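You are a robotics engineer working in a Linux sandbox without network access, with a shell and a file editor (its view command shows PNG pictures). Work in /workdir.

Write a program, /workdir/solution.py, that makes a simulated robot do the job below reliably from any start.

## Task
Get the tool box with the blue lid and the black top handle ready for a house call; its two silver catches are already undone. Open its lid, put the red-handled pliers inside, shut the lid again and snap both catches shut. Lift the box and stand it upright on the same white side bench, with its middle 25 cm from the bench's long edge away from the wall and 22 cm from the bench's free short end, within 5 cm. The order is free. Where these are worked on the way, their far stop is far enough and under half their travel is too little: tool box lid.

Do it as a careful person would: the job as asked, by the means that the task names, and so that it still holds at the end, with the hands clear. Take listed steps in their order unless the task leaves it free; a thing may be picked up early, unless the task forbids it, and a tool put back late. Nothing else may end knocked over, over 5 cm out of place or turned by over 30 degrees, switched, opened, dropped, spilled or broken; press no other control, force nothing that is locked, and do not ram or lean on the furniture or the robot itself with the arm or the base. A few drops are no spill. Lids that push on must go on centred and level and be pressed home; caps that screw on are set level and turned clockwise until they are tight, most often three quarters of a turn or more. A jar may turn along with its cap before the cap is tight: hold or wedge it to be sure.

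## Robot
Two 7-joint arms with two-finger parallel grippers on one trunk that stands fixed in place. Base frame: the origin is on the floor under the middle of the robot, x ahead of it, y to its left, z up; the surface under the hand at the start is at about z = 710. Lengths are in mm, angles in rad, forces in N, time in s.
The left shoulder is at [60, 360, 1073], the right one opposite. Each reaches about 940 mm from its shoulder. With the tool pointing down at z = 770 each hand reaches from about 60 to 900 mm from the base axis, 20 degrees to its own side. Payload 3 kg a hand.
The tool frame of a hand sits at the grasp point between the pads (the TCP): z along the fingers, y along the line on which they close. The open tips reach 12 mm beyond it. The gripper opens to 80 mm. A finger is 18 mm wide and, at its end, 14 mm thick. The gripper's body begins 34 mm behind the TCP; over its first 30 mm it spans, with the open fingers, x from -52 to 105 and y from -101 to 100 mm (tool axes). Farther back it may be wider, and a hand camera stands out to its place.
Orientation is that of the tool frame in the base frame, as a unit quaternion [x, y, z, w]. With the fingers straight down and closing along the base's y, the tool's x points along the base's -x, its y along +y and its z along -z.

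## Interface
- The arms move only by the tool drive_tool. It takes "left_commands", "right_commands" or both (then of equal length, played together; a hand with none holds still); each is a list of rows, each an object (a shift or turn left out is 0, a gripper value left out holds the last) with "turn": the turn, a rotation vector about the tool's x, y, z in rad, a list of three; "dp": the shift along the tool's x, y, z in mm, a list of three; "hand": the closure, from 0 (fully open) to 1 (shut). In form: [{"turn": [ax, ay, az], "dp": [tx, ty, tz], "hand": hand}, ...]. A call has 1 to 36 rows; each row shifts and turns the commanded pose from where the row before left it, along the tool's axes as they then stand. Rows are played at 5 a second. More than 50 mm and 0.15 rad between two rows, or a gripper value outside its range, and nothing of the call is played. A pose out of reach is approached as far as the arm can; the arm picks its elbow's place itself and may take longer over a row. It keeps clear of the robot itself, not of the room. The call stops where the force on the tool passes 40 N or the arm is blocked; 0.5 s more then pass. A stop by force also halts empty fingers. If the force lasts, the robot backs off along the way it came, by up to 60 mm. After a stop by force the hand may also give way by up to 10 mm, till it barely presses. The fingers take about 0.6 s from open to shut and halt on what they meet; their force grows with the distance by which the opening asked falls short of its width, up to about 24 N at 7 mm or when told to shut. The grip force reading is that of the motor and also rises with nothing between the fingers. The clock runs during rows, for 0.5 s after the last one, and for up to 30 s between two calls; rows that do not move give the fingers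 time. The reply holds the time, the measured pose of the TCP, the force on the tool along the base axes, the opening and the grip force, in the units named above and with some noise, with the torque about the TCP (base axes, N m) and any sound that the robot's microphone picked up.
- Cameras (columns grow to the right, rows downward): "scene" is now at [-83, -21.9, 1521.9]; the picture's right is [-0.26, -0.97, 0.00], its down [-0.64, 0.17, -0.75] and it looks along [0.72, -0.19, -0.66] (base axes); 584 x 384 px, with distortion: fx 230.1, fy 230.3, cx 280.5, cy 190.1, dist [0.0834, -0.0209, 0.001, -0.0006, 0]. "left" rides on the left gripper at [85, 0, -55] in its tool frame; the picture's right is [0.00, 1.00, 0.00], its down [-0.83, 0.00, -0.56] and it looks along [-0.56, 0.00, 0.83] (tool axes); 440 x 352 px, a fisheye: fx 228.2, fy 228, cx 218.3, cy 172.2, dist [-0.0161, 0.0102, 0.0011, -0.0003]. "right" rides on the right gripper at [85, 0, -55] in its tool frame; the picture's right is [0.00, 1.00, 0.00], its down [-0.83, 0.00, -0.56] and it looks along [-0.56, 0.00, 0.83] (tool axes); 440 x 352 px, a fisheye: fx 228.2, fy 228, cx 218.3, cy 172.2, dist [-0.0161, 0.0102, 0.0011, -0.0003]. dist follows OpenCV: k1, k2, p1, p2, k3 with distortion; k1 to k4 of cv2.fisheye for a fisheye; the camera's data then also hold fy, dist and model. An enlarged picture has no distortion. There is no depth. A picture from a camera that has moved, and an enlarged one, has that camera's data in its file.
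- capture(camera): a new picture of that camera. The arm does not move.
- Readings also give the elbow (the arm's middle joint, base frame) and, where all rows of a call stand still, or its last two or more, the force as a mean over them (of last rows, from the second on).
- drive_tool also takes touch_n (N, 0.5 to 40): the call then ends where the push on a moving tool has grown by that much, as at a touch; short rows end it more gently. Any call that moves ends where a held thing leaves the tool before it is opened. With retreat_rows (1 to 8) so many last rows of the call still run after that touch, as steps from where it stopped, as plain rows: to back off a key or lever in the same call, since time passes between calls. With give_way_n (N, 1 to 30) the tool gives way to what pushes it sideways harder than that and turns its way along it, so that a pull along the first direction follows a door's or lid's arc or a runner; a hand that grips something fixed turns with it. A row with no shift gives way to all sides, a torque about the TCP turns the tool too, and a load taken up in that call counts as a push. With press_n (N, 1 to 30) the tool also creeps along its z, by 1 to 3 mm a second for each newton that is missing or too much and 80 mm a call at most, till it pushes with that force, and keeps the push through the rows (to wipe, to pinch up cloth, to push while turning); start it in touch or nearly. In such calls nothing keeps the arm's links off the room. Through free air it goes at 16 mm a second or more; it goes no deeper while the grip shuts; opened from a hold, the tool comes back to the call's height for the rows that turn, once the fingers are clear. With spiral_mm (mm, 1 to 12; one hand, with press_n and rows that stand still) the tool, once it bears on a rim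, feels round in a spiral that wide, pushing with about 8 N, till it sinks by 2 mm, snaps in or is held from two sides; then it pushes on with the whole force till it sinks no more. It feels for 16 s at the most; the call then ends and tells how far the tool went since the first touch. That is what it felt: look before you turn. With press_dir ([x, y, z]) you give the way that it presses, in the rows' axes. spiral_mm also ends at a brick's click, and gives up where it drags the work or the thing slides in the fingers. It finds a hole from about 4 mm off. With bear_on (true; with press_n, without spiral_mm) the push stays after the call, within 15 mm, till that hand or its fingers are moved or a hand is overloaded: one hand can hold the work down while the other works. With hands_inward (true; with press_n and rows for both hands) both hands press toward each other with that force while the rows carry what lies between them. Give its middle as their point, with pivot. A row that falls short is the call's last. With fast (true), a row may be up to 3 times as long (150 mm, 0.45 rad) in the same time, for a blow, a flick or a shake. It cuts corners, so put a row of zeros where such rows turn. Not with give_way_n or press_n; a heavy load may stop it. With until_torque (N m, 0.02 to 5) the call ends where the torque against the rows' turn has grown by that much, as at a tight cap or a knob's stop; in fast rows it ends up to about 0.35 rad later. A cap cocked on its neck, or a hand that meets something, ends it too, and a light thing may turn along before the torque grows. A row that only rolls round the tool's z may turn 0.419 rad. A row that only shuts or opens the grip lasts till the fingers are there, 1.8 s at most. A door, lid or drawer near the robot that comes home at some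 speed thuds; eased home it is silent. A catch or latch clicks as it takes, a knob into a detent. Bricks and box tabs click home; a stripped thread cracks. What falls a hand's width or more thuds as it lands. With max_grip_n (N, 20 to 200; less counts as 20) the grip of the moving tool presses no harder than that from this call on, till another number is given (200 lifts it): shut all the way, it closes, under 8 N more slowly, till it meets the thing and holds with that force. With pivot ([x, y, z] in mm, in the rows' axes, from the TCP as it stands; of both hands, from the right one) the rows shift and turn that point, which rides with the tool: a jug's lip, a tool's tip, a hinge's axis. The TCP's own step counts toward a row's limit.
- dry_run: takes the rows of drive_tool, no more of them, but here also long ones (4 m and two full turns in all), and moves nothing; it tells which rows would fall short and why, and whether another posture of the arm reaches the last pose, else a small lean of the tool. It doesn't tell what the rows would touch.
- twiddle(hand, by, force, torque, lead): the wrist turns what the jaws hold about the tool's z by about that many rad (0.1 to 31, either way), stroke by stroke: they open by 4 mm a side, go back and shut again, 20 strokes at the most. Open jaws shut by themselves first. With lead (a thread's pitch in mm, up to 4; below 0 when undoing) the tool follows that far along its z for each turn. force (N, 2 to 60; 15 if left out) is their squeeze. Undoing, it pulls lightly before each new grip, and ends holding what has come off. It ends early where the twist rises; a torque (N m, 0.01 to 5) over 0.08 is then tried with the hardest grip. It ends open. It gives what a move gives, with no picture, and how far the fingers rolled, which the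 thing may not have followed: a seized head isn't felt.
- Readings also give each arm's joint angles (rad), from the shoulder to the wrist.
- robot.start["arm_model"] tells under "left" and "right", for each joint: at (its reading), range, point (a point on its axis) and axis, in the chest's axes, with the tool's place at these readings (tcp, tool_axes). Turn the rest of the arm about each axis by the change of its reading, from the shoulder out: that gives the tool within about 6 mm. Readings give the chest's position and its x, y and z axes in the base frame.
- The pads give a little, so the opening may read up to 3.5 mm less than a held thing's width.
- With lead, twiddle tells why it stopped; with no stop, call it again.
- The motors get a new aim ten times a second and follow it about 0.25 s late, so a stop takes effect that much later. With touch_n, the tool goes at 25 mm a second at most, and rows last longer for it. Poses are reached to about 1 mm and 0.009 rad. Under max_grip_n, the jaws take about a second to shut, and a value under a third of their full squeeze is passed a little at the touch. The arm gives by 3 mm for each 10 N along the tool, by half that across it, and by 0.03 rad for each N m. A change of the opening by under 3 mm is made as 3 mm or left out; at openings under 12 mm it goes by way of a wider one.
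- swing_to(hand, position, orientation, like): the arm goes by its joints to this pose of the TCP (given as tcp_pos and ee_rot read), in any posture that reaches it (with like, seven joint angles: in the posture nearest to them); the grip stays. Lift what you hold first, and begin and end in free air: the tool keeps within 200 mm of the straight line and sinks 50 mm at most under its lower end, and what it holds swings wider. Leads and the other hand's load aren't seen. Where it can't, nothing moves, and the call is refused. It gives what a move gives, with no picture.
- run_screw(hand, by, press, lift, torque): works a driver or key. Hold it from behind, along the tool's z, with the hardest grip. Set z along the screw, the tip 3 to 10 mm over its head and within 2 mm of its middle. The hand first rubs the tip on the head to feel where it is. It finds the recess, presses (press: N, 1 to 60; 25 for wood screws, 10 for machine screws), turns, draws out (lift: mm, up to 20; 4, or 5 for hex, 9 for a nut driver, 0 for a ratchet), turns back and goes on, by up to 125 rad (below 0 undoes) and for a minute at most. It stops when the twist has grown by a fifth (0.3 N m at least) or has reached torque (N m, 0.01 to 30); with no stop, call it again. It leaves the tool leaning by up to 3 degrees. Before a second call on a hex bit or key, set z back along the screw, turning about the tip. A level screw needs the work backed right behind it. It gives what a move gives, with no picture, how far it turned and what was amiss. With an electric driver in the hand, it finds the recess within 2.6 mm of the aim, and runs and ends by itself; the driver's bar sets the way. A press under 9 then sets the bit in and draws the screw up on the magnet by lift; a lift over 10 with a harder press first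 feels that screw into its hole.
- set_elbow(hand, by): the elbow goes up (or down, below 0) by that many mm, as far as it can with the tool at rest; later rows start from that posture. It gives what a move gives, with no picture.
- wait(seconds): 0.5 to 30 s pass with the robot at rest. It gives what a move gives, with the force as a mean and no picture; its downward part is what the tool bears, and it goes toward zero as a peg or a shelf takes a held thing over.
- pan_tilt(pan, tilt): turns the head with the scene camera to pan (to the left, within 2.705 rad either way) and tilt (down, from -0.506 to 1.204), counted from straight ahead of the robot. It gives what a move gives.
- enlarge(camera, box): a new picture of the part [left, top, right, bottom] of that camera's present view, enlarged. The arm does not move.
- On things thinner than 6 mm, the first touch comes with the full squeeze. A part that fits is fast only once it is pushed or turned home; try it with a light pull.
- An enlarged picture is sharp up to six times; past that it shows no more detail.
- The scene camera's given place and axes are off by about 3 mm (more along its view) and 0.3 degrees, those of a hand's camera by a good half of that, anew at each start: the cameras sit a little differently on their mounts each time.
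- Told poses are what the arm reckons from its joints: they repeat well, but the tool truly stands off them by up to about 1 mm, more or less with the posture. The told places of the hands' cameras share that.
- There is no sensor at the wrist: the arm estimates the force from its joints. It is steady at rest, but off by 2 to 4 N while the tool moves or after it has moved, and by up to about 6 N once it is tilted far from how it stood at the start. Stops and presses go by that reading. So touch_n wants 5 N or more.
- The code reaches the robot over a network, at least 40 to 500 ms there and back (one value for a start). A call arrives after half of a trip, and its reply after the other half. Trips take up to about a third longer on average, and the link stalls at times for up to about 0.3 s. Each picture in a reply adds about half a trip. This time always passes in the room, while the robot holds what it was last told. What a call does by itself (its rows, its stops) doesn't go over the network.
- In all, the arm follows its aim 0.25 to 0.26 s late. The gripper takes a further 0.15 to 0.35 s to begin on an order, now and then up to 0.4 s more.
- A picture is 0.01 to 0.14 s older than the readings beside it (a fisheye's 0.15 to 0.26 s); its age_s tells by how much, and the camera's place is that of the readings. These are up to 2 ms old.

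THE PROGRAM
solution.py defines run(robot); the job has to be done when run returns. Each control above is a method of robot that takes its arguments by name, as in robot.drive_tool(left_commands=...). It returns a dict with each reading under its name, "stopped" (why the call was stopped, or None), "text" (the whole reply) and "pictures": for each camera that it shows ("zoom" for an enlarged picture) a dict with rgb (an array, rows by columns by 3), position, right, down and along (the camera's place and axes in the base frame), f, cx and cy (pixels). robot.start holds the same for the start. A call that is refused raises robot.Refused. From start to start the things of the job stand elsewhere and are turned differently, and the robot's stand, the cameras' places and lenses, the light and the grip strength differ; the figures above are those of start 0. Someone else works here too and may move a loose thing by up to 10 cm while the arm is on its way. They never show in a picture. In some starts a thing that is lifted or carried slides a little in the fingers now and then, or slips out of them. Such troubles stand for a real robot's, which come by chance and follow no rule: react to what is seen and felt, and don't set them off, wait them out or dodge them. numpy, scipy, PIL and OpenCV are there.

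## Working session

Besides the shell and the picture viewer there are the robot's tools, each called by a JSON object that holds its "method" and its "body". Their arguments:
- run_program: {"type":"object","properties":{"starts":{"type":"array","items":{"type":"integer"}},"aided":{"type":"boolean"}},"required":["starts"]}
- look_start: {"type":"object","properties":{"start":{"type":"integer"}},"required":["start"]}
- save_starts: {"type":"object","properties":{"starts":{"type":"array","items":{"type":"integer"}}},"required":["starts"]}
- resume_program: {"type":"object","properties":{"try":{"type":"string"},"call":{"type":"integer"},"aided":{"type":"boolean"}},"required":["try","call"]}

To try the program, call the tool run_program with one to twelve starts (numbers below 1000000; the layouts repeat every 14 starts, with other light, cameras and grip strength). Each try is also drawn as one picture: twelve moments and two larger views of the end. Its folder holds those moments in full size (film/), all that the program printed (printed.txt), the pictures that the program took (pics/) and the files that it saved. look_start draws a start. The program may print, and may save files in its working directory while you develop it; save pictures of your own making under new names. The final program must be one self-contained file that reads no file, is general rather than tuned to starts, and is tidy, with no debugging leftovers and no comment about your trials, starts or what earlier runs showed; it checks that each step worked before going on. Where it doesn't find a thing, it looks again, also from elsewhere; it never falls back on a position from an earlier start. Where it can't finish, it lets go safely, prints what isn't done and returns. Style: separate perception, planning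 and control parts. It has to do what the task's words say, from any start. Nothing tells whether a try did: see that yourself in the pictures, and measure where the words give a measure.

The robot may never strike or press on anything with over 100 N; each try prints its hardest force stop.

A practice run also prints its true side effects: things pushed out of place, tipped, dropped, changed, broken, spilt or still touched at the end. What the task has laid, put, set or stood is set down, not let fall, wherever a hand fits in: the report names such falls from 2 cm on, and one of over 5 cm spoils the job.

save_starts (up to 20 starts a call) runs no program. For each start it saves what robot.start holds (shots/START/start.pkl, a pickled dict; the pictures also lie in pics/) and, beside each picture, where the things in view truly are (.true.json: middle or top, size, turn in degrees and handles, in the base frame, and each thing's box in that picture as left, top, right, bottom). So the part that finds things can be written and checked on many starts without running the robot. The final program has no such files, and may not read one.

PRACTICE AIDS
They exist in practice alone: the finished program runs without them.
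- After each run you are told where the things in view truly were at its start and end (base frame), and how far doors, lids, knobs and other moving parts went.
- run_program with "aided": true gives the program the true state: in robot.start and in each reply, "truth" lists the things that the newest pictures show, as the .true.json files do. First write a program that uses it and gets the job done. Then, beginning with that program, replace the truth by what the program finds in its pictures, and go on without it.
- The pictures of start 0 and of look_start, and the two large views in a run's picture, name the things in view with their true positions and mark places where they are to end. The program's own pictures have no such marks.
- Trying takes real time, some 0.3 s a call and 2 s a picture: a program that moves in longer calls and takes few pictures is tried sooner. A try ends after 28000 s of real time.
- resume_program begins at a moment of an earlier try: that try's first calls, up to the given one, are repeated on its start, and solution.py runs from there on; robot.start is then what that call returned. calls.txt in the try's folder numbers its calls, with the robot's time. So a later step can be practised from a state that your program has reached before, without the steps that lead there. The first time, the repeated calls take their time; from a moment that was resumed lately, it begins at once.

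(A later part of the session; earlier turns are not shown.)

View /workdir/tmp/m0.png

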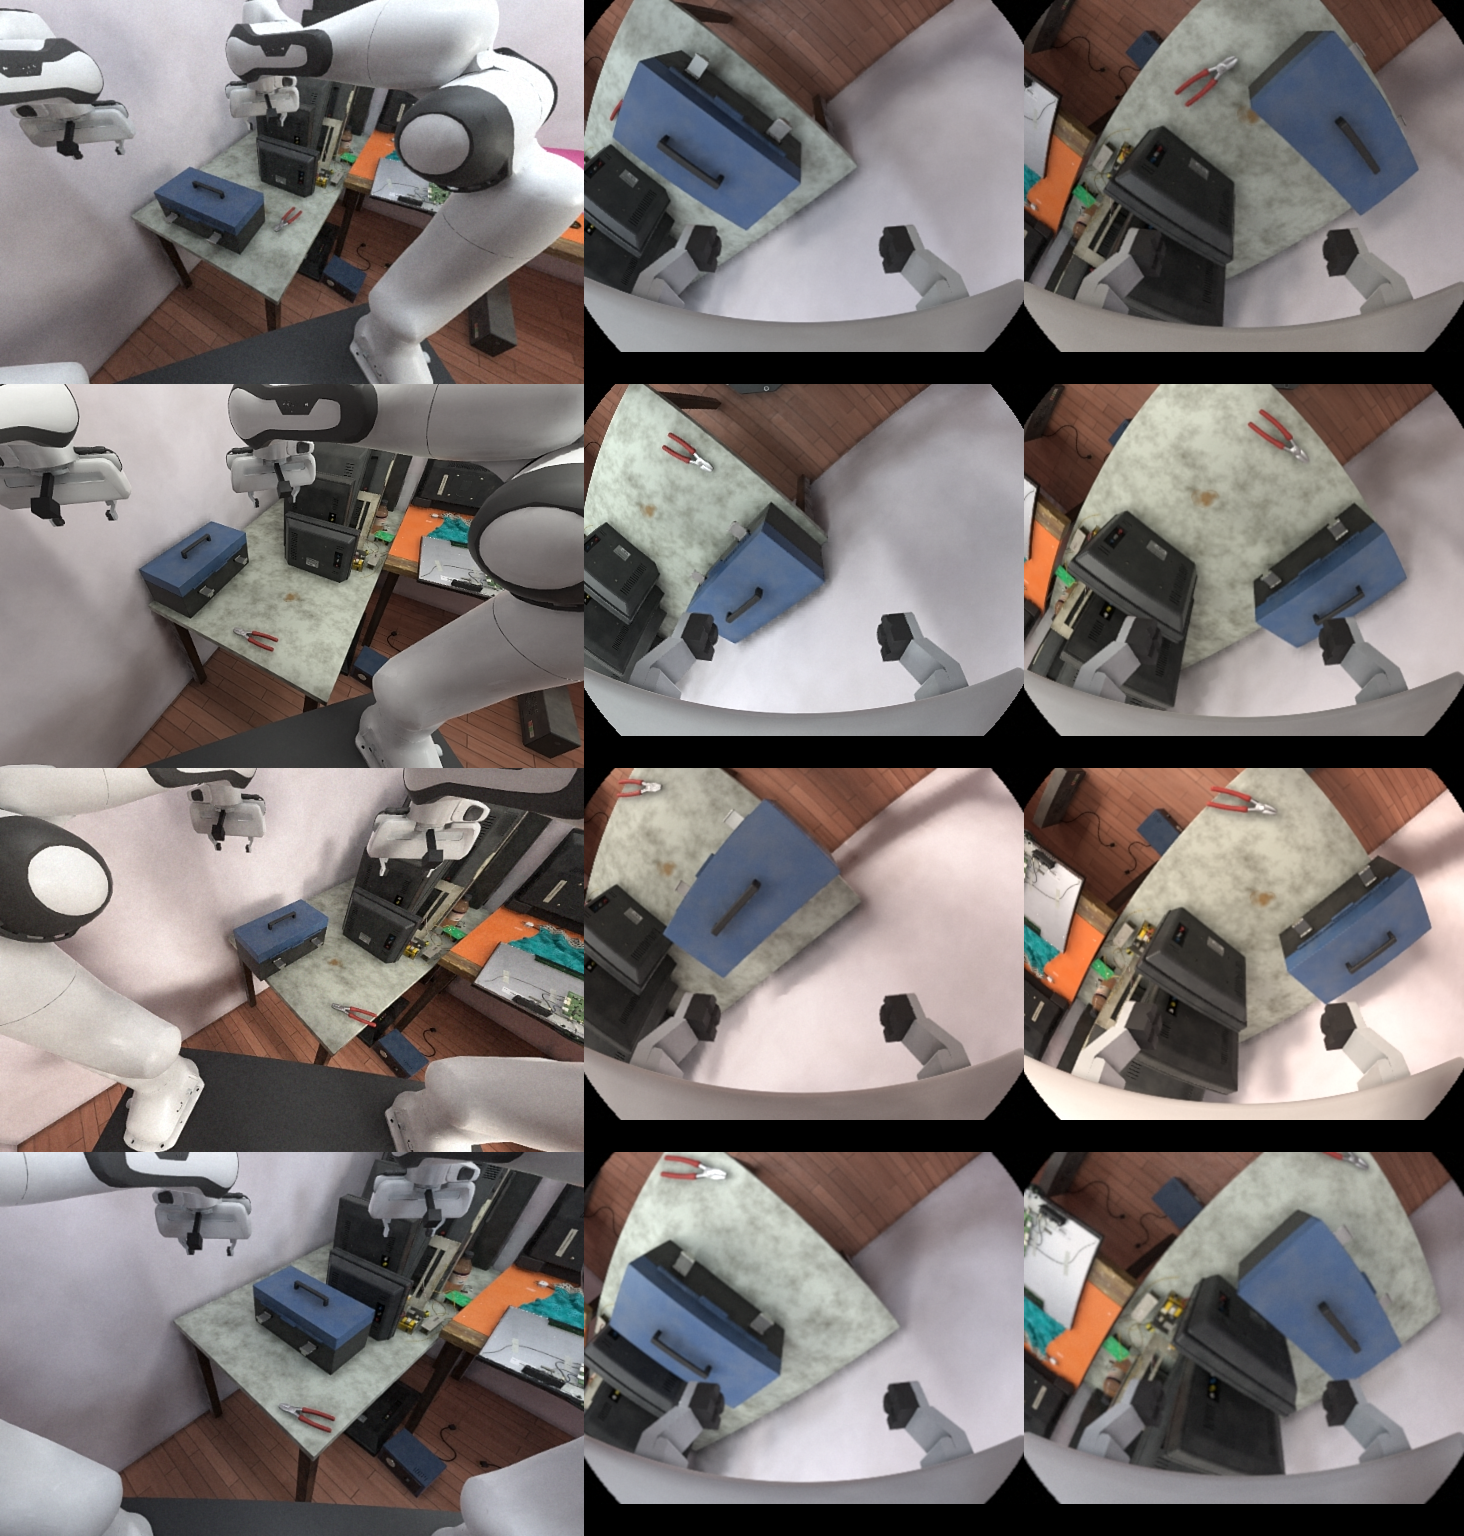

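View /workdir/tmp/m1.png

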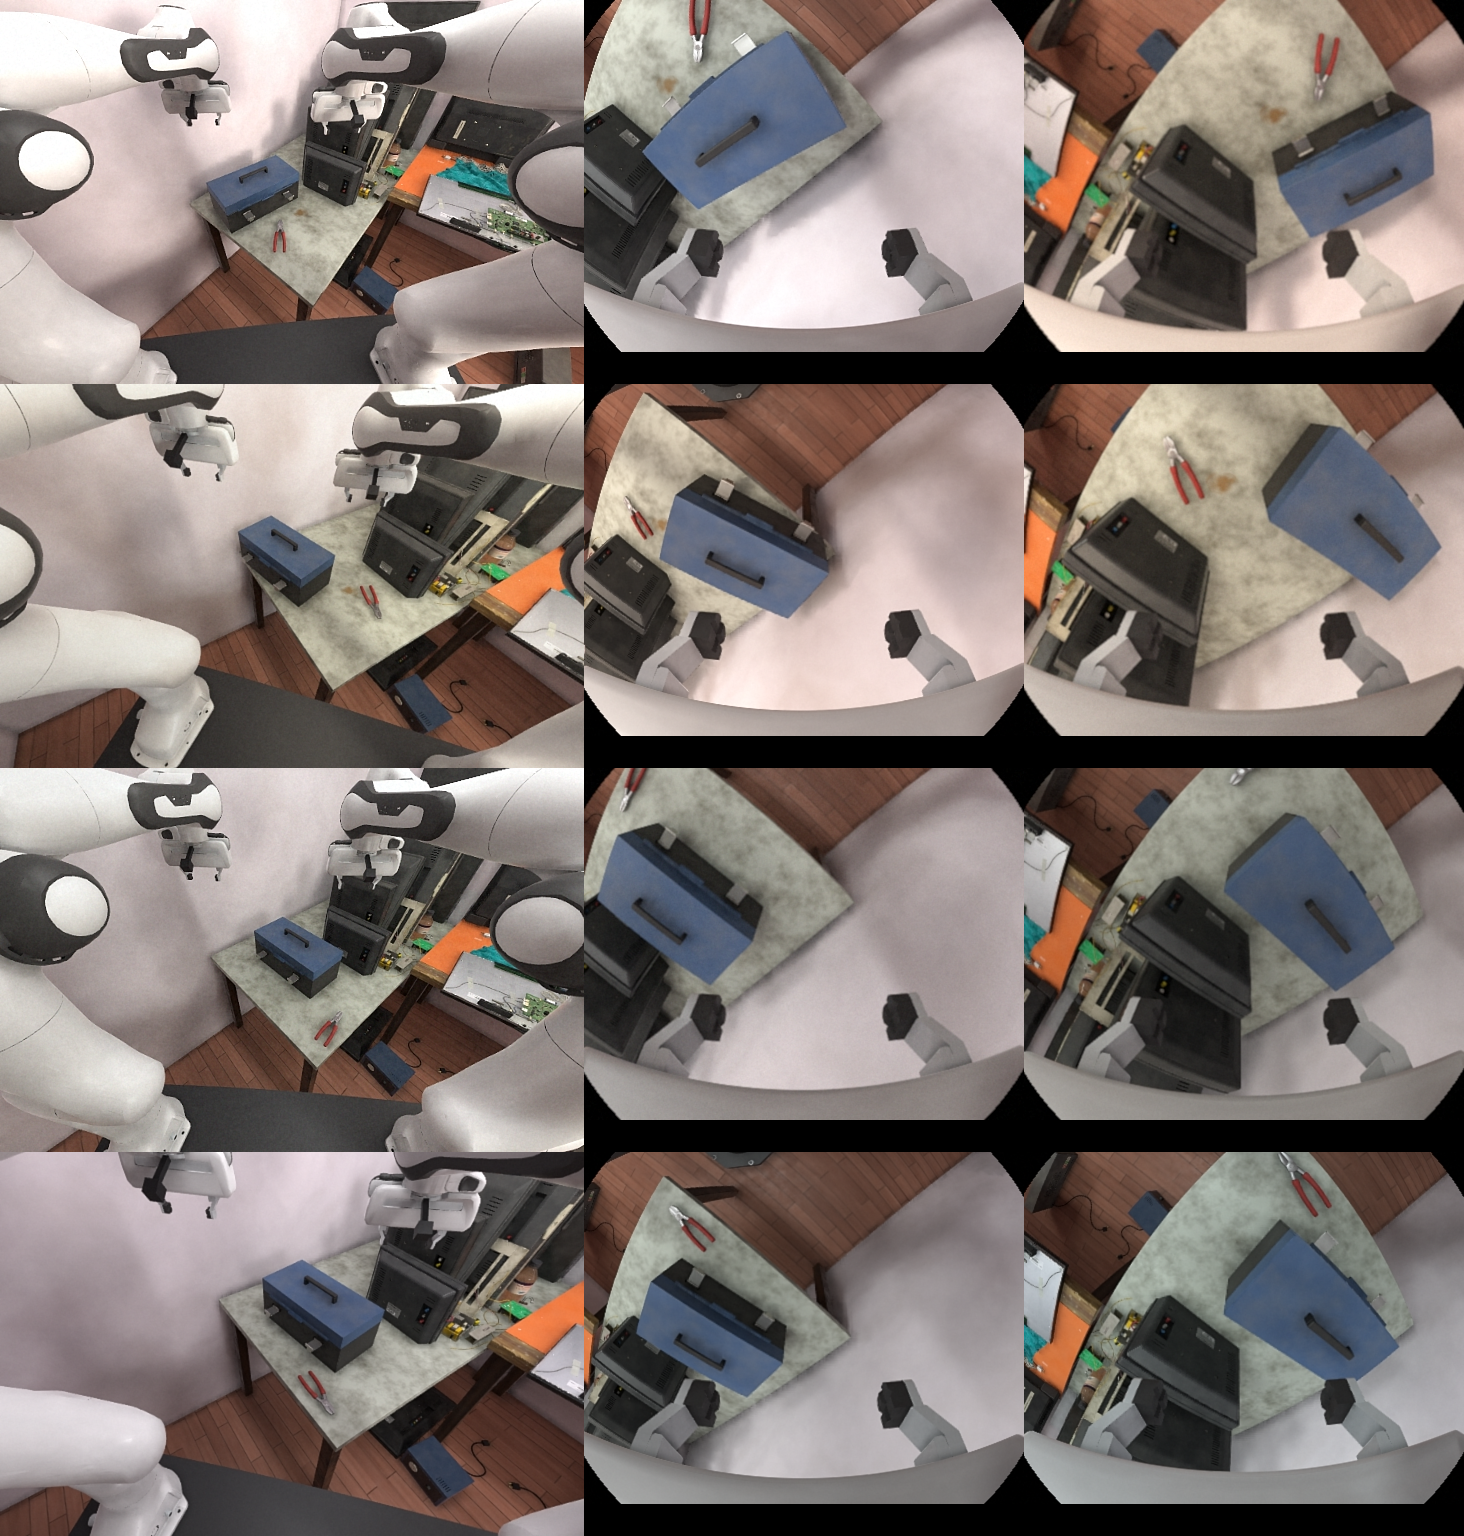

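View /workdir/tmp/m2.png

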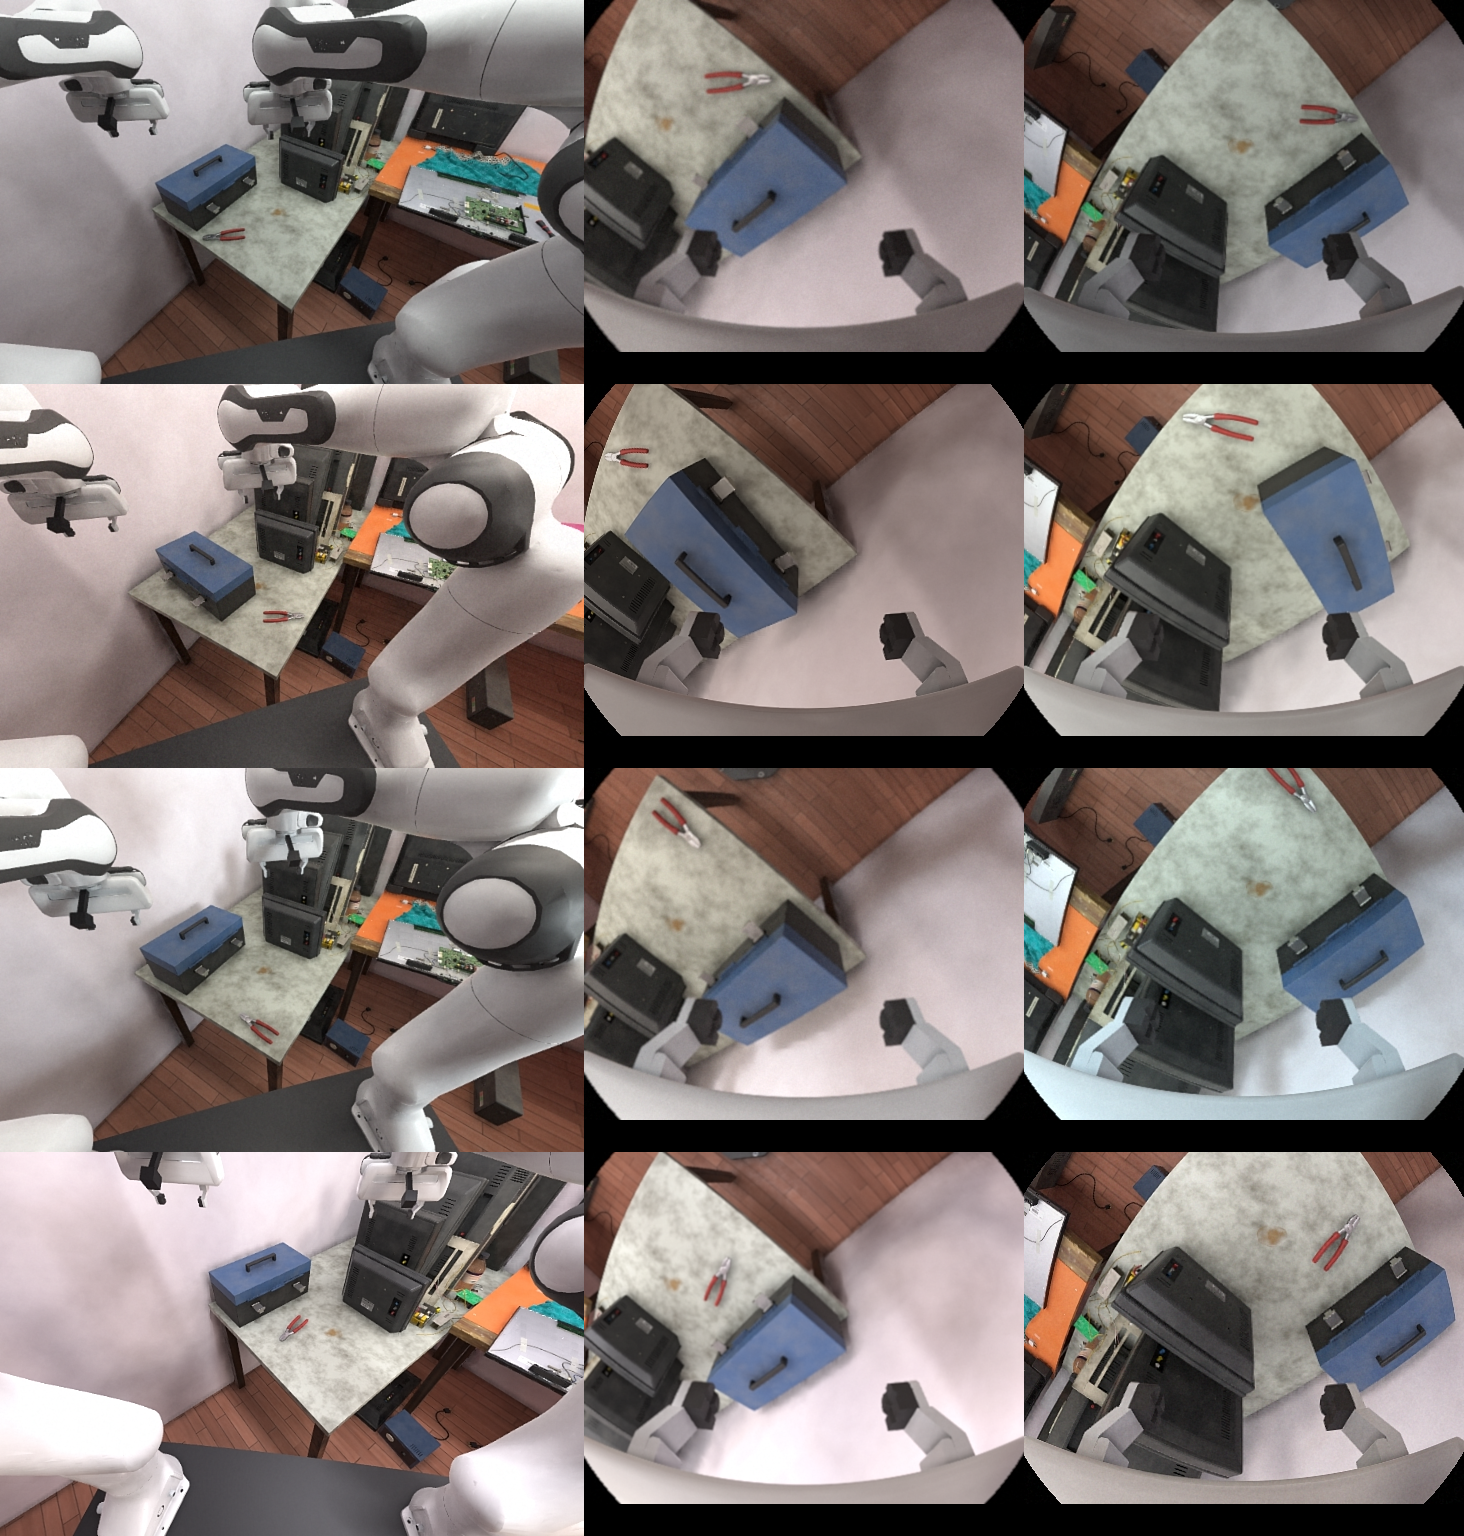

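```bash
cd /workdir; python3 -c "
import json,pickle
for i in range(14):
    seen={}
    for c in ['scene','left','right']:
        t=json.load(open(f'shots/{i}/pics/000_{c}.true.json'))
        for k in t['things']: seen[k['name']]=k
    d=pickle.load(open(f'shots/{i}/start.pkl','rb'))
    print(i, 'L',d['left_tcp_pos'],'R',d['right_tcp_pos'], d['head pan, tilt'], d['pictures']['scene']['position'])
    for n,k in seen.items():
        print('   ',n,{a:b for a,b in k.items() if a not in ('name','box','moves','shut_open')})
"; python3 -c "import scipy,cv2,numpy;print(scipy.__version__,cv2.__version__,numpy.__version__)"; python3 -c "import matplotlib" ; python3 -c "import torch"; python3 -c "import sklearn"; which gcc
```

```text
0 L [545.4, 291.8, 1187.5] R [573.2, -151.3, 1204.8] [-0.264, 0.728] [ -83.   -21.9 1521.9]
    tool box lid {'centre': [670.0, 80.0, 874.0], 'handles': [[590.0, 153.0, 837.0]], 'axis': [0.68, 0.74, 0.0], 'pivot': [748.0, 8.0, 834.0], 'now': -0.0}
    pliers {'centre': [594.0, -231.0, 718.0], 'size': [173.0, 40.0, 16.0], 'yaw': 126.0, 'tilt': 1, 'foot_top_z': [708.0, 727.0], 'handles': [[611.0, -268.0, 717.0]]}
    tool box {'centre': [669.0, 80.0, 771.0], 'size': [400.0, 209.0, 123.0], 'yaw': -133.0, 'tilt': 0, 'foot_top_z': [710.0, 833.0]}
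    left tool box catch {'centre': [651.0, 249.0, 796.0], 'handles': [[641.0, 259.0, 788.0]], 'axis': [-0.68, -0.74, 0.0], 'pivot': [671.0, 231.0, 802.0], 'now': 90.0}
    right tool box catch {'centre': [500.0, 84.0, 796.0], 'handles': [[489.0, 94.0, 788.0]], 'axis': [-0.68, -0.74, 0.0], 'pivot': [519.0, 66.0, 802.0], 'now': 90.0}
1 L [475.5, 227.8, 1245.9] R [501.5, -172.5, 1222.1] [-0.274, 0.738] [ -83.7  -22.5 1521. ]
    tool box lid {'centre': [823.0, 73.0, 874.0], 'handles': [[746.0, -3.0, 837.0]], 'axis': [-0.71, 0.71, 0.0], 'pivot': [897.0, 148.0, 834.0], 'now': -0.0}
    pliers {'centre': [463.0, -81.0, 718.0], 'size': [173.0, 40.0, 16.0], 'yaw': 52.0, 'tilt': 1, 'foot_top_z': [708.0, 727.0], 'handles': [[432.0, -108.0, 717.0]]}
    tool box {'centre': [822.0, 73.0, 771.0], 'size': [400.0, 209.0, 123.0], 'yaw': -45.0, 'tilt': 0, 'foot_top_z': [710.0, 833.0]}
    left tool box catch {'centre': [653.0, 62.0, 796.0], 'handles': [[643.0, 52.0, 788.0]], 'axis': [0.71, -0.71, 0.0], 'pivot': [672.0, 81.0, 802.0], 'now': 90.0}
    right tool box catch {'centre': [811.0, -96.0, 796.0], 'handles': [[801.0, -107.0, 788.0]], 'axis': [0.71, -0.71, 0.0], 'pivot': [830.0, -78.0, 802.0], 'now': 90.0}
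    white side bench {'top': [530.0, -177.0, 710.0], 'size': [520.0, 320.0], 'yaw': -135.0}
2 L [586.7, 240.1, 1247.2] R [474.1, -222.7, 1254.2] [0.136, 0.826] [ -85.4   10.7 1513.8]
    tool box lid {'centre': [699.0, 102.0, 874.0], 'handles': [[622.0, 26.0, 837.0]], 'axis': [-0.7, 0.71, 0.0], 'pivot': [774.0, 177.0, 834.0], 'now': -0.0}
    pliers {'centre': [390.0, -222.0, 718.0], 'size': [173.0, 40.0, 16.0], 'yaw': 75.0, 'tilt': 1, 'foot_top_z': [708.0, 727.0], 'handles': [[373.0, -259.0, 717.0]]}
    tool box {'centre': [698.0, 102.0, 771.0], 'size': [400.0, 209.0, 123.0], 'yaw': -45.0, 'tilt': 0, 'foot_top_z': [710.0, 833.0]}
    left tool box catch {'centre': [529.0, 92.0, 796.0], 'handles': [[519.0, 81.0, 788.0]], 'axis': [0.7, -0.71, 0.0], 'pivot': [548.0, 110.0, 802.0], 'now': 90.0}
    right tool box catch {'centre': [687.0, -67.0, 796.0], 'handles': [[677.0, -78.0, 788.0]], 'axis': [0.7, -0.71, 0.0], 'pivot': [706.0, -49.0, 802.0], 'now': 90.0}
    white side bench {'top': [566.0, -71.0, 710.0], 'size': [520.0, 320.0], 'yaw': -135.0}
3 L [564.2, 197.5, 1171.9] R [612.9, -266.5, 1199.2] [0.037, 0.78] [ -82.5    3.  1517.5]
    tool box lid {'centre': [779.0, -61.0, 874.0], 'handles': [[702.0, 15.0, 837.0]], 'axis': [0.7, 0.72, 0.0], 'pivot': [855.0, -135.0, 834.0], 'now': -0.0}
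    pliers {'centre': [417.0, -50.0, 718.0], 'size': [173.0, 40.0, 16.0], 'yaw': 70.0, 'tilt': 1, 'foot_top_z': [708.0, 727.0], 'handles': [[396.0, -86.0, 717.0]]}
    tool box {'centre': [779.0, -60.0, 771.0], 'size': [400.0, 209.0, 123.0], 'yaw': -134.0, 'tilt': 0, 'foot_top_z': [710.0, 833.0]}
    left tool box catch {'centre': [766.0, 108.0, 796.0], 'handles': [[756.0, 119.0, 788.0]], 'axis': [-0.7, -0.72, 0.0], 'pivot': [785.0, 90.0, 802.0], 'now': 90.0}
    right tool box catch {'centre': [610.0, -52.0, 796.0], 'handles': [[599.0, -42.0, 788.0]], 'axis': [-0.7, -0.72, 0.0], 'pivot': [629.0, -70.0, 802.0], 'now': 90.0}
    white side bench {'top': [636.0, 0.0, 710.0], 'size': [520.0, 320.0], 'yaw': -135.0}
    portable television {'centre': [866.0, -253.0, 835.0], 'size': [330.0, 74.0, 250.0], 'yaw': -135.0, 'tilt': 0, 'foot_top_z': [710.0, 960.0]}
4 L [644.2, 201.5, 1206.3] R [534.0, -245.2, 1214.3] [-0.08, 0.721] [ -80.1   -6.7 1522.4]
    tool box lid {'centre': [736.0, 58.0, 874.0], 'handles': [[645.0, 0.0, 837.0]], 'axis': [-0.53, 0.85, 0.0], 'pivot': [826.0, 113.0, 834.0], 'now': -0.0}
    pliers {'centre': [515.0, -53.0, 718.0], 'size': [173.0, 40.0, 16.0], 'yaw': -6.0, 'tilt': 1, 'foot_top_z': [708.0, 727.0], 'handles': [[476.0, -41.0, 717.0]]}
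    tool box {'centre': [736.0, 57.0, 771.0], 'size': [400.0, 209.0, 123.0], 'yaw': -58.0, 'tilt': 0, 'foot_top_z': [710.0, 833.0]}
    left tool box catch {'centre': [569.0, 85.0, 796.0], 'handles': [[556.0, 77.0, 788.0]], 'axis': [0.53, -0.85, 0.0], 'pivot': [591.0, 99.0, 802.0], 'now': 90.0}
    right tool box catch {'centre': [687.0, -105.0, 796.0], 'handles': [[675.0, -113.0, 788.0]], 'axis': [0.53, -0.85, 0.0], 'pivot': [710.0, -91.0, 802.0], 'now': 90.0}
    white side bench {'top': [566.0, -71.0, 710.0], 'size': [520.0, 320.0], 'yaw': -135.0}
5 L [452.6, 380.9, 1255.4] R [586.6, -45.2, 1175.8] [0.272, 0.805] [ -86.6   21.6 1515.5]
    tool box lid {'centre': [686.0, 225.0, 874.0], 'handles': [[594.0, 282.0, 837.0]], 'axis': [0.53, 0.85, 0.0], 'pivot': [776.0, 169.0, 834.0], 'now': -0.0}
    pliers {'centre': [609.0, -180.0, 718.0], 'size': [173.0, 40.0, 16.0], 'yaw': -161.0, 'tilt': 1, 'foot_top_z': [708.0, 727.0], 'handles': [[650.0, -174.0, 717.0]]}
    tool box {'centre': [686.0, 225.0, 771.0], 'size': [400.0, 209.0, 123.0], 'yaw': -122.0, 'tilt': 0, 'foot_top_z': [710.0, 833.0]}
    left tool box catch {'centre': [637.0, 388.0, 796.0], 'handles': [[625.0, 395.0, 788.0]], 'axis': [-0.53, -0.85, 0.0], 'pivot': [660.0, 374.0, 802.0], 'now': 90.0}
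    right tool box catch {'centre': [518.0, 198.0, 796.0], 'handles': [[506.0, 206.0, 788.0]], 'axis': [-0.53, -0.85, 0.0], 'pivot': [541.0, 184.0, 802.0], 'now': 90.0}
    white side bench {'top': [566.0, 0.0, 710.0], 'size': [520.0, 320.0], 'yaw': -135.0}
6 L [626.8, 304.4, 1230.1] R [613.2, -194.4, 1221.9] [0.063, 0.733] [ -80.6    5.3 1521.3]
    tool box lid {'centre': [751.0, -14.0, 874.0], 'handles': [[673.0, 61.0, 837.0]], 'axis': [0.69, 0.72, 0.0], 'pivot': [827.0, -88.0, 834.0], 'now': -0.0}
    pliers {'centre': [403.0, -176.0, 718.0], 'size': [173.0, 40.0, 16.0], 'yaw': -36.0, 'tilt': 1, 'foot_top_z': [708.0, 727.0], 'handles': [[375.0, -146.0, 717.0]]}
    tool box {'centre': [751.0, -14.0, 771.0], 'size': [400.0, 209.0, 123.0], 'yaw': -134.0, 'tilt': 0, 'foot_top_z': [710.0, 833.0]}
    left tool box catch {'centre': [737.0, 155.0, 796.0], 'handles': [[726.0, 165.0, 788.0]], 'axis': [-0.69, -0.72, 0.0], 'pivot': [756.0, 137.0, 802.0], 'now': 90.0}
    right tool box catch {'centre': [581.0, -6.0, 796.0], 'handles': [[571.0, 4.0, 788.0]], 'axis': [-0.69, -0.72, 0.0], 'pivot': [600.0, -24.0, 802.0], 'now': 90.0}
    white side bench {'top': [601.0, -35.0, 710.0], 'size': [520.0, 320.0], 'yaw': -135.0}
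7 L [459.3, 319.0, 1261.7] R [560.1, -129.5, 1192.3] [0.206, 0.819] [ -85.9   16.3 1514.3]
    tool box lid {'centre': [744.0, 55.0, 874.0], 'handles': [[659.0, 122.0, 837.0]], 'axis': [0.62, 0.78, 0.0], 'pivot': [827.0, -11.0, 834.0], 'now': -0.0}
    pliers {'centre': [446.0, 12.0, 718.0], 'size': [173.0, 40.0, 16.0], 'yaw': -141.0, 'tilt': 1, 'foot_top_z': [708.0, 727.0], 'handles': [[482.0, 32.0, 717.0]]}
    tool box {'centre': [743.0, 55.0, 771.0], 'size': [400.0, 209.0, 123.0], 'yaw': -128.0, 'tilt': 0, 'foot_top_z': [710.0, 833.0]}
    left tool box catch {'centre': [713.0, 222.0, 796.0], 'handles': [[702.0, 231.0, 788.0]], 'axis': [-0.62, -0.78, 0.0], 'pivot': [734.0, 205.0, 802.0], 'now': 90.0}
    right tool box catch {'centre': [574.0, 46.0, 796.0], 'handles': [[562.0, 56.0, 788.0]], 'axis': [-0.62, -0.78, 0.0], 'pivot': [595.0, 30.0, 802.0], 'now': 90.0}
8 L [566.2, 274.2, 1211.9] R [469.2, -123.8, 1228.1] [-0.162, 0.71] [ -80.6  -13.7 1523.2]
    tool box lid {'centre': [839.0, 160.0, 874.0], 'handles': [[762.0, 83.0, 837.0]], 'axis': [-0.71, 0.71, 0.0], 'pivot': [914.0, 235.0, 834.0], 'now': -0.0}
    pliers {'centre': [590.0, 117.0, 718.0], 'size': [173.0, 40.0, 16.0], 'yaw': 90.0, 'tilt': 1, 'foot_top_z': [708.0, 727.0], 'handles': [[583.0, 76.0, 717.0]]}
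    tool box {'centre': [838.0, 159.0, 771.0], 'size': [400.0, 209.0, 123.0], 'yaw': -45.0, 'tilt': 0, 'foot_top_z': [710.0, 833.0]}
    left tool box catch {'centre': [669.0, 149.0, 796.0], 'handles': [[659.0, 138.0, 788.0]], 'axis': [0.71, -0.71, 0.0], 'pivot': [688.0, 168.0, 802.0], 'now': 90.0}
    right tool box catch {'centre': [828.0, -10.0, 796.0], 'handles': [[817.0, -20.0, 788.0]], 'axis': [0.71, -0.71, 0.0], 'pivot': [846.0, 9.0, 802.0], 'now': 90.0}
    white side bench {'top': [601.0, -35.0, 710.0], 'size': [520.0, 320.0], 'yaw': -135.0}
9 L [540.3, 296.0, 1182.2] R [558.6, -141.7, 1210.8] [-0.269, 0.764] [ -84.7  -21.8 1518.7]
    tool box lid {'centre': [745.0, 93.0, 874.0], 'handles': [[684.0, 183.0, 837.0]], 'axis': [0.83, 0.56, 0.0], 'pivot': [805.0, 6.0, 834.0], 'now': -0.0}
    pliers {'centre': [473.0, -192.0, 718.0], 'size': [173.0, 40.0, 16.0], 'yaw': -104.0, 'tilt': 1, 'foot_top_z': [708.0, 727.0], 'handles': [[490.0, -155.0, 717.0]]}
    tool box {'centre': [745.0, 94.0, 771.0], 'size': [400.0, 209.0, 123.0], 'yaw': -146.0, 'tilt': 0, 'foot_top_z': [710.0, 833.0]}
    left tool box catch {'centre': [766.0, 262.0, 796.0], 'handles': [[758.0, 274.0, 788.0]], 'axis': [-0.83, -0.56, 0.0], 'pivot': [781.0, 240.0, 802.0], 'now': 90.0}
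    right tool box catch {'centre': [581.0, 136.0, 796.0], 'handles': [[573.0, 148.0, 788.0]], 'axis': [-0.83, -0.56, 0.0], 'pivot': [596.0, 114.0, 802.0], 'now': 90.0}
    white side bench {'top': [601.0, -35.0, 710.0], 'size': [520.0, 320.0], 'yaw': -135.0}
10 L [466.4, 252.7, 1188.1] R [540.7, -178.2, 1246.9] [-0.229, 0.75] [ -83.3  -18.8 1519.9]
    tool box lid {'centre': [823.0, 144.0, 874.0], 'handles': [[746.0, 67.0, 837.0]], 'axis': [-0.71, 0.71, 0.0], 'pivot': [897.0, 218.0, 834.0], 'now': -0.0}
    pliers {'centre': [402.0, -55.0, 718.0], 'size': [173.0, 40.0, 16.0], 'yaw': 41.0, 'tilt': 1, 'foot_top_z': [708.0, 727.0], 'handles': [[367.0, -76.0, 717.0]]}
    tool box {'centre': [822.0, 143.0, 771.0], 'size': [400.0, 209.0, 123.0], 'yaw': -45.0, 'tilt': 0, 'foot_top_z': [710.0, 833.0]}
    left tool box catch {'centre': [653.0, 133.0, 796.0], 'handles': [[643.0, 122.0, 788.0]], 'axis': [0.71, -0.71, 0.0], 'pivot': [672.0, 151.0, 802.0], 'now': 90.0}
    right tool box catch {'centre': [811.0, -26.0, 796.0], 'handles': [[801.0, -36.0, 788.0]], 'axis': [0.71, -0.71, 0.0], 'pivot': [830.0, -7.0, 802.0], 'now': 90.0}
    white side bench {'top': [601.0, -35.0, 710.0], 'size': [520.0, 320.0], 'yaw': -135.0}
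11 L [507.9, 298.3, 1275.3] R [656.2, -199.7, 1208.4] [0.105, 0.852] [ -86.3    8.2 1511.7]
    tool box lid {'centre': [878.0, 200.0, 874.0], 'handles': [[802.0, 123.0, 837.0]], 'axis': [-0.71, 0.71, 0.0], 'pivot': [953.0, 275.0, 834.0], 'now': -0.0}
    pliers {'centre': [688.0, 52.0, 718.0], 'size': [173.0, 40.0, 16.0], 'yaw': 149.0, 'tilt': 1, 'foot_top_z': [708.0, 727.0], 'handles': [[719.0, 24.0, 717.0]]}
    tool box {'centre': [878.0, 199.0, 771.0], 'size': [400.0, 209.0, 123.0], 'yaw': -45.0, 'tilt': 0, 'foot_top_z': [710.0, 833.0]}
    left tool box catch {'centre': [709.0, 189.0, 796.0], 'handles': [[698.0, 178.0, 788.0]], 'axis': [0.71, -0.71, 0.0], 'pivot': [728.0, 207.0, 802.0], 'now': 90.0}
    right tool box catch {'centre': [867.0, 30.0, 796.0], 'handles': [[857.0, 20.0, 788.0]], 'axis': [0.71, -0.71, 0.0], 'pivot': [886.0, 49.0, 802.0], 'now': 90.0}
    white side bench {'top': [601.0, -35.0, 710.0], 'size': [520.0, 320.0], 'yaw': -135.0}
    portable television {'centre': [830.0, -288.0, 835.0], 'size': [330.0, 74.0, 250.0], 'yaw': -135.0, 'tilt': 0, 'foot_top_z': [710.0, 960.0]}
    small black monitor {'centre': [960.0, -317.0, 910.0], 'size': [300.0, 66.0, 400.0], 'yaw': -135.0, 'tilt': 0, 'foot_top_z': [710.0, 1110.0]}
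12 L [503.4, 227.2, 1231.1] R [599.7, -211.1, 1206.0] [-0.115, 0.716] [ -80.2   -9.7 1522.8]
    tool box lid {'centre': [818.0, 25.0, 874.0], 'handles': [[725.0, 81.0, 837.0]], 'axis': [0.51, 0.86, 0.0], 'pivot': [908.0, -29.0, 834.0], 'now': -0.0}
    pliers {'centre': [352.0, -116.0, 718.0], 'size': [173.0, 40.0, 16.0], 'yaw': 114.0, 'tilt': 1, 'foot_top_z': [708.0, 727.0], 'handles': [[362.0, -156.0, 717.0]]}
    tool box {'centre': [817.0, 26.0, 771.0], 'size': [400.0, 209.0, 123.0], 'yaw': -121.0, 'tilt': 0, 'foot_top_z': [710.0, 833.0]}
    left tool box catch {'centre': [766.0, 187.0, 796.0], 'handles': [[753.0, 195.0, 788.0]], 'axis': [-0.51, -0.86, 0.0], 'pivot': [789.0, 174.0, 802.0], 'now': 90.0}
    right tool box catch {'centre': [651.0, -5.0, 796.0], 'handles': [[638.0, 3.0, 788.0]], 'axis': [-0.51, -0.86, 0.0], 'pivot': [673.0, -18.0, 802.0], 'now': 90.0}
    white side bench {'top': [566.0, -71.0, 710.0], 'size': [520.0, 320.0], 'yaw': -135.0}
    portable television {'centre': [795.0, -324.0, 835.0], 'size': [330.0, 74.0, 250.0], 'yaw': -135.0, 'tilt': 0, 'foot_top_z': [710.0, 960.0]}
13 L [515.8, 234.8, 1223.4] R [470.8, -211.0, 1219.6] [0.136, 0.799] [ -84.1   10.9 1515.9]
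    tool box lid {'centre': [767.0, 105.0, 874.0], 'handles': [[707.0, 15.0, 837.0]], 'axis': [-0.84, 0.55, 0.0], 'pivot': [824.0, 194.0, 834.0], 'now': -0.0}
    pliers {'centre': [527.0, -210.0, 718.0], 'size': [173.0, 40.0, 16.0], 'yaw': -150.0, 'tilt': 1, 'foot_top_z': [708.0, 727.0], 'handles': [[566.0, -196.0, 717.0]]}
    tool box {'centre': [766.0, 105.0, 771.0], 'size': [400.0, 209.0, 123.0], 'yaw': -33.0, 'tilt': 0, 'foot_top_z': [710.0, 833.0]}
    left tool box catch {'centre': [603.0, 59.0, 796.0], 'handles': [[595.0, 47.0, 788.0]], 'axis': [0.84, -0.55, 0.0], 'pivot': [617.0, 82.0, 802.0], 'now': 90.0}
    right tool box catch {'centre': [791.0, -63.0, 796.0], 'handles': [[783.0, -75.0, 788.0]], 'axis': [0.84, -0.55, 0.0], 'pivot': [805.0, -41.0, 802.0], 'now': 90.0}
    white side bench {'top': [636.0, -71.0, 710.0], 'size': [520.0, 320.0], 'yaw': -135.0}
1.16.1 4.12.0 2.3.5Traceback (most recent call last):
  File "<string>", line 1, in <module>
    import matplotlib
ModuleNotFoundError: No module named 'matplotlib'
Traceback (most recent call last):
  File "<string>", line 1, in <module>
    import torch
ModuleNotFoundError: No module named 'torch'
Traceback (most recent call last):
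  File "<string>", line 1, in <module>
    import sklearn
ModuleNotFoundError: No module named 'sklearn'
which: no gcc in (/usr/local/sbin:/usr/local/bin:/usr/sbin:/usr/bin:/sbin:/bin)
```

```bash
cd /workdir; mkdir -p dev; cat > dev/base.py <<'EOF'
import numpy as np, cv2, pickle, os, sys
from scipy.spatial.transform import Rotation as Rot
from PIL import Image
np.set_printoptions(precision=2, suppress=True, linewidth=160)
UP=np.array([0,0,1.])
def unit(v):
    v=np.asarray(v,float); return v/np.linalg.norm(v)
def frame(z,y):
    z=unit(z); y=unit(np.asarray(y,float)-np.dot(y,z)*z); return np.column_stack([np.cross(y,z),y,z])
def frame_x(z,x):
    z=unit(z); x=unit(np.asarray(x,float)-np.dot(x,z)*z); return np.column_stack([x,np.cross(z,x),z])
def rot(axis,a): return Rot.from_rotvec(unit(axis)*a).as_matrix()
class Bot:
    def __init__(s,robot):
        s.r=robot; s.last=dict(robot.start); s.n=0
    def upd(s,rep):
        s.last.update(rep); return rep
    def pose(s,h):
        return np.array(s.last[h+'_tcp_pos'],float), Rot.from_quat(s.last[h+'_ee_rot']).as_matrix()
    def rows(s,h,way,step=40,ang=0.12,hand=None,start=None):
        p,R=start or s.pose(h); out=[]
        for q,Q in way:
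            q=np.asarray(q,float)
            rv=Rot.from_matrix(R.T@Q).as_rotvec()
            n=max(1,int(np.ceil(max(np.linalg.norm(q-p)/step,np.linalg.norm(rv)/ang))))
            d=(q-p)/n; dR=Rot.from_rotvec(rv/n).as_matrix()
            for i in range(n):
                row={'dp':(R.T@d).tolist(),'turn':(rv/n).tolist()}
                if hand is not None: row['hand']=hand
                out.append(row); R=R@dR
            p,R=q,Q
        return out
    def go(s,h,way,step=40,ang=0.12,hand=None,tag='',**kw):
        rows=s.rows(h,way,step,ang,hand)
        for i in range(0,len(rows),36):
            rep=s.upd(s.r.drive_tool(**{h+'_commands':rows[i:i+36]},**kw))
            if rep['stopped']: break
        s.say(h,tag,way[-1]); return rep
    def grip(s,h,v,**kw):
        rep=s.upd(s.r.drive_tool(**{h+'_commands':[{'hand':v},{},{}]},**kw)); s.say(h,'grip'); return rep
    def say(s,h,tag,goal=None):
        p,R=s.pose(h); L=s.last
        e='' if goal is None else f"err {p-goal[0]} {np.linalg.norm(Rot.from_matrix(R.T@goal[1]).as_rotvec()):.3f}"
        extra=[l for l in L['text'].split('\n') if not l.startswith(('left_','right_','chest','head','time_s','pictures'))]
        print(f"[{L['time_s']:.1f}] {h} {tag} p {p} {e} F {np.array(L[h+'_force'])} T {np.array(L[h+'_torque'])} gap {L[h+'_finger_gap']} gf {L[h+'_gripper_force']} q {np.array(L[h+'_joint angles'])} stop={L['stopped']} {extra}")
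    def cap(s,c,name=None):
        rep=s.upd(s.r.capture(camera=c)); pic=rep['pictures'][c]
        if name: pickle.dump(pic,open(name+'.pkl','wb'))
        return pic
    def zoom(s,c,box,name=None):
        rep=s.upd(s.r.enlarge(camera=c,box=[int(b) for b in box])); pic=rep['pictures']['zoom']
        if name: pickle.dump(pic,open(name+'.pkl','wb'))
        return pic
def truth(rep,name):
    t=rep['truth']
    if isinstance(t,dict): t=t.get('things',t)
    for k in t:
        if k['name']==name: return k
def boxframe(rep):
    b=truth(rep,'tool box'); l=truth(rep,'left tool box catch'); r=truth(rep,'right tool box catch')
    u=np.array(l['pivot'])-np.array(r['pivot']); u[2]=0; u=unit(u)
    f=np.cross(UP,u)
    c=np.array(b['centre']); 
    if np.dot(np.array(l['pivot'])-c,f)<0: f=-f
    c[2]=710
    return c,f,u
EOF
cat > dev/e1.py <<'EOF'
def run(robot):
    b=Bot(robot)
    print(os.getcwd(), os.listdir('.'), os.path.exists('/workdir/dev/base.py'))
    print(robot.start['truth'])
    c,f,u=boxframe(robot.start)
    print(c,f,u)
    pic=b.zoom('scene',[140,150,280,265],'z0')
    print({k:(v if k!='rgb' else v.shape) for k,v in pic.items()})
    print(b.last['text'])
    # camera looks at the catch from the side
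    R=frame(-UP,u)
    if R[0,0]>0: R=frame(-UP,-u)
    rep=b.go('left',[(c+f*260+UP*300,R)])
    print(rep['text'],rep['pictures'].keys())
    b.cap('left','l0')
    rep=b.go('left',[(c+f*230+UP*130,R)])
    b.cap('left','l1')
    pic=b.zoom('left',[0,0,220,200],'l1z')
    print({k:(v if k!='rgb' else v.shape) for k,v in pic.items()})
    b.zoom('left',[220,0,440,200],'l1z2')
    rep=robot.dry_run(left_commands=[{'dp':[0,0,-100]},{'dp':[-700,0,0]}])
    print(rep)
EOF
cat dev/base.py dev/e1.py > solution.py
```

```text
(no output)
```

{"method": "run_program", "body": {"starts": [0], "aided": true}}

```text
start 0: the program ran to its end; ended at 5 s after 8 calls; force stops 0; side effects: none; picture: runs/003_start0/film.png
truly, at the start (base frame, mm): tool box lid middle [670.0, 80.0, 874.0], turned to -0.0 degrees (shut 0.0, open 105.0); pliers middle [594.0, -231.0, 718.0], turned 126.0 degrees; tool box middle [669.0, 80.0, 771.0], turned -133.0 degrees; left tool box catch middle [651.0, 249.0, 796.0], turned to 90.0 degrees (shut 0.0, open 90.0); right tool box catch middle [500.0, 84.0, 796.0], turned to 90.0 degrees (shut 0.0, open 90.0)
truly, at the end (base frame, mm): tool box lid middle [670.0, 80.0, 874.0], turned to -0.0 degrees (shut 0.0, open 105.0); pliers middle [594.0, -231.0, 718.0], turned 126.0 degrees; tool box middle [669.0, 80.0, 771.0], turned -133.0 degrees; left tool box catch middle [651.0, 249.0, 796.0], turned to 90.0 degrees (shut 0.0, open 90.0); right tool box catch middle [500.0, 84.0, 796.0], turned to 90.0 degrees (shut 0.0, open 90.0)
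truly, parts that move: tool box lid turns from 0 (shut) to 105 (open) degrees: -0 at the start, -0 to -0 on the way, -0 at the end; left tool box catch turns from 0 (shut) to 90 (open) degrees: 90 at the start, 90 to 90 on the way, 90 at the end; right tool box catch turns from 0 (shut) to 90 (open) degrees: 90 at the start, 90 to 90 on the way, 90 at the end
orce: [0.9, 0.9, 1.0]
left_torque: [0.03, 0.32, 0.1]
left_finger_gap: 79.9
left_gripper_force: 0.1
left_joint angles: [0.185, -0.274, 0.059, 2.541, 0.017, 0.869, -0.515]
left_elbow: [53.1, 356.1, 1399.0]
right_tcp_pos: [573.2, -151.2, 1204.8]
right_ee_rot: [0.0, 1.0, 0.0, 0.0]
right_force: [-0.6, -1.0, 1.0]
right_torque: [-0.03, -0.18, -0.03]
right_finger_gap: 79.9
right_gripper_force: 0.1
right_joint angles: [0.295, -0.028, 0.089, 1.758, 0.003, 1.412, 0.384]
right_elbow: [127.9, -332.1, 1390.9]
left joints allow a turn about the tool's z of: [3.316, -3.316]
chest position: [0.1, 0.1, 1073.0]
chest axes: [[1.0, 0.0, 0.0], [0.0, 1.0, 0.0], [0.0, 0.0, 1.0]]
head pan, tilt: [-0.264, 0.728] dict_keys([])
[3.9] left  p [499.3 236.  840.5] err [-0.54  0.17  0.5 ] 0.009 F [0.5 0.1 0.3] T [-0.07  0.03 -0.09] gap 79.9 gf 0.1 q [ 0.19  0.19  0.08  2.54 -0.02  0.42 -0.45] stop=None ["left joints allow a turn about the tool's z of: [3.84, -3.316]"]
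{'position': array([436.6, 293.8, 896. ]), 'right': array([ 0.68,  0.74, -0.01]), 'down': array([ 0.61, -0.56,  0.56]), 'along': array([ 0.41, -0.38, -0.83]), 'f': 188.9, 'cx': 405.0, 'cy': 405.0, 'age_s': 0.205, 'rgb': (440, 440, 3)}
{'stopped': None, 'text': 'left hand would fall short: row 2 (row 2: the arm is stretched; short by 332.0 mm and 0.0 rad; no clear posture reaches the last pose from here)', 'left hand would fall short': 'row 2 (row 2: the arm is stretched; short by 332.0 mm and 0.0 rad; no clear posture reaches the last pose from here)', 'truth': [{'name': 'tool box lid', 'centre': [670.0, 80.0, 874.0], 'handles': [[590.0, 153.0, 837.0]], 'moves': 'turns', 'axis': [0.68, 0.74, 0.0], 'pivot': [748.0, 8.0, 834.0], 'now': -0.0, 'shut_open': [0.0, 105.0]}, {'name': 'pliers', 'centre': [594.0, -231.0, 718.0], 'size': [173.0, 40.0, 16.0], 'yaw': 126.0, 'tilt': 1, 'foot_top_z': [708.0, 727.0], 'handles': [[611.0, -268.0, 717.0]]}, {'name': 'tool box', 'centre': [669.0, 80.0, 771.0], 'size': [400.0, 209.0, 123.0], 'yaw': -133.0, 'tilt': 0, 'foot_top_z': [710.0, 833.0]}, {'name': 'left tool box catch', 'centre': [651.0, 249.0, 796.0], 'handles': [[641.0, 259.0, 788.0]], 'moves': 'turns', 'axis': [-0.68, -0.74, 0.0], 'pivot': [671.0, 231.0, 802.0], 'now': 90.0, 'shut_open': [0.0, 90.0]}, {'name': 'right tool box catch', 'centre': [500.0, 84.0, 796.0], 'handles': [[489.0, 94.0, 788.0]], 'moves': 'turns', 'axis': [-0.68, -0.74, 0.0], 'pivot': [519.0, 66.0, 802.0], 'now': 90.0, 'shut_open': [0.0, 90.0]}], 'pictures': {}}
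```

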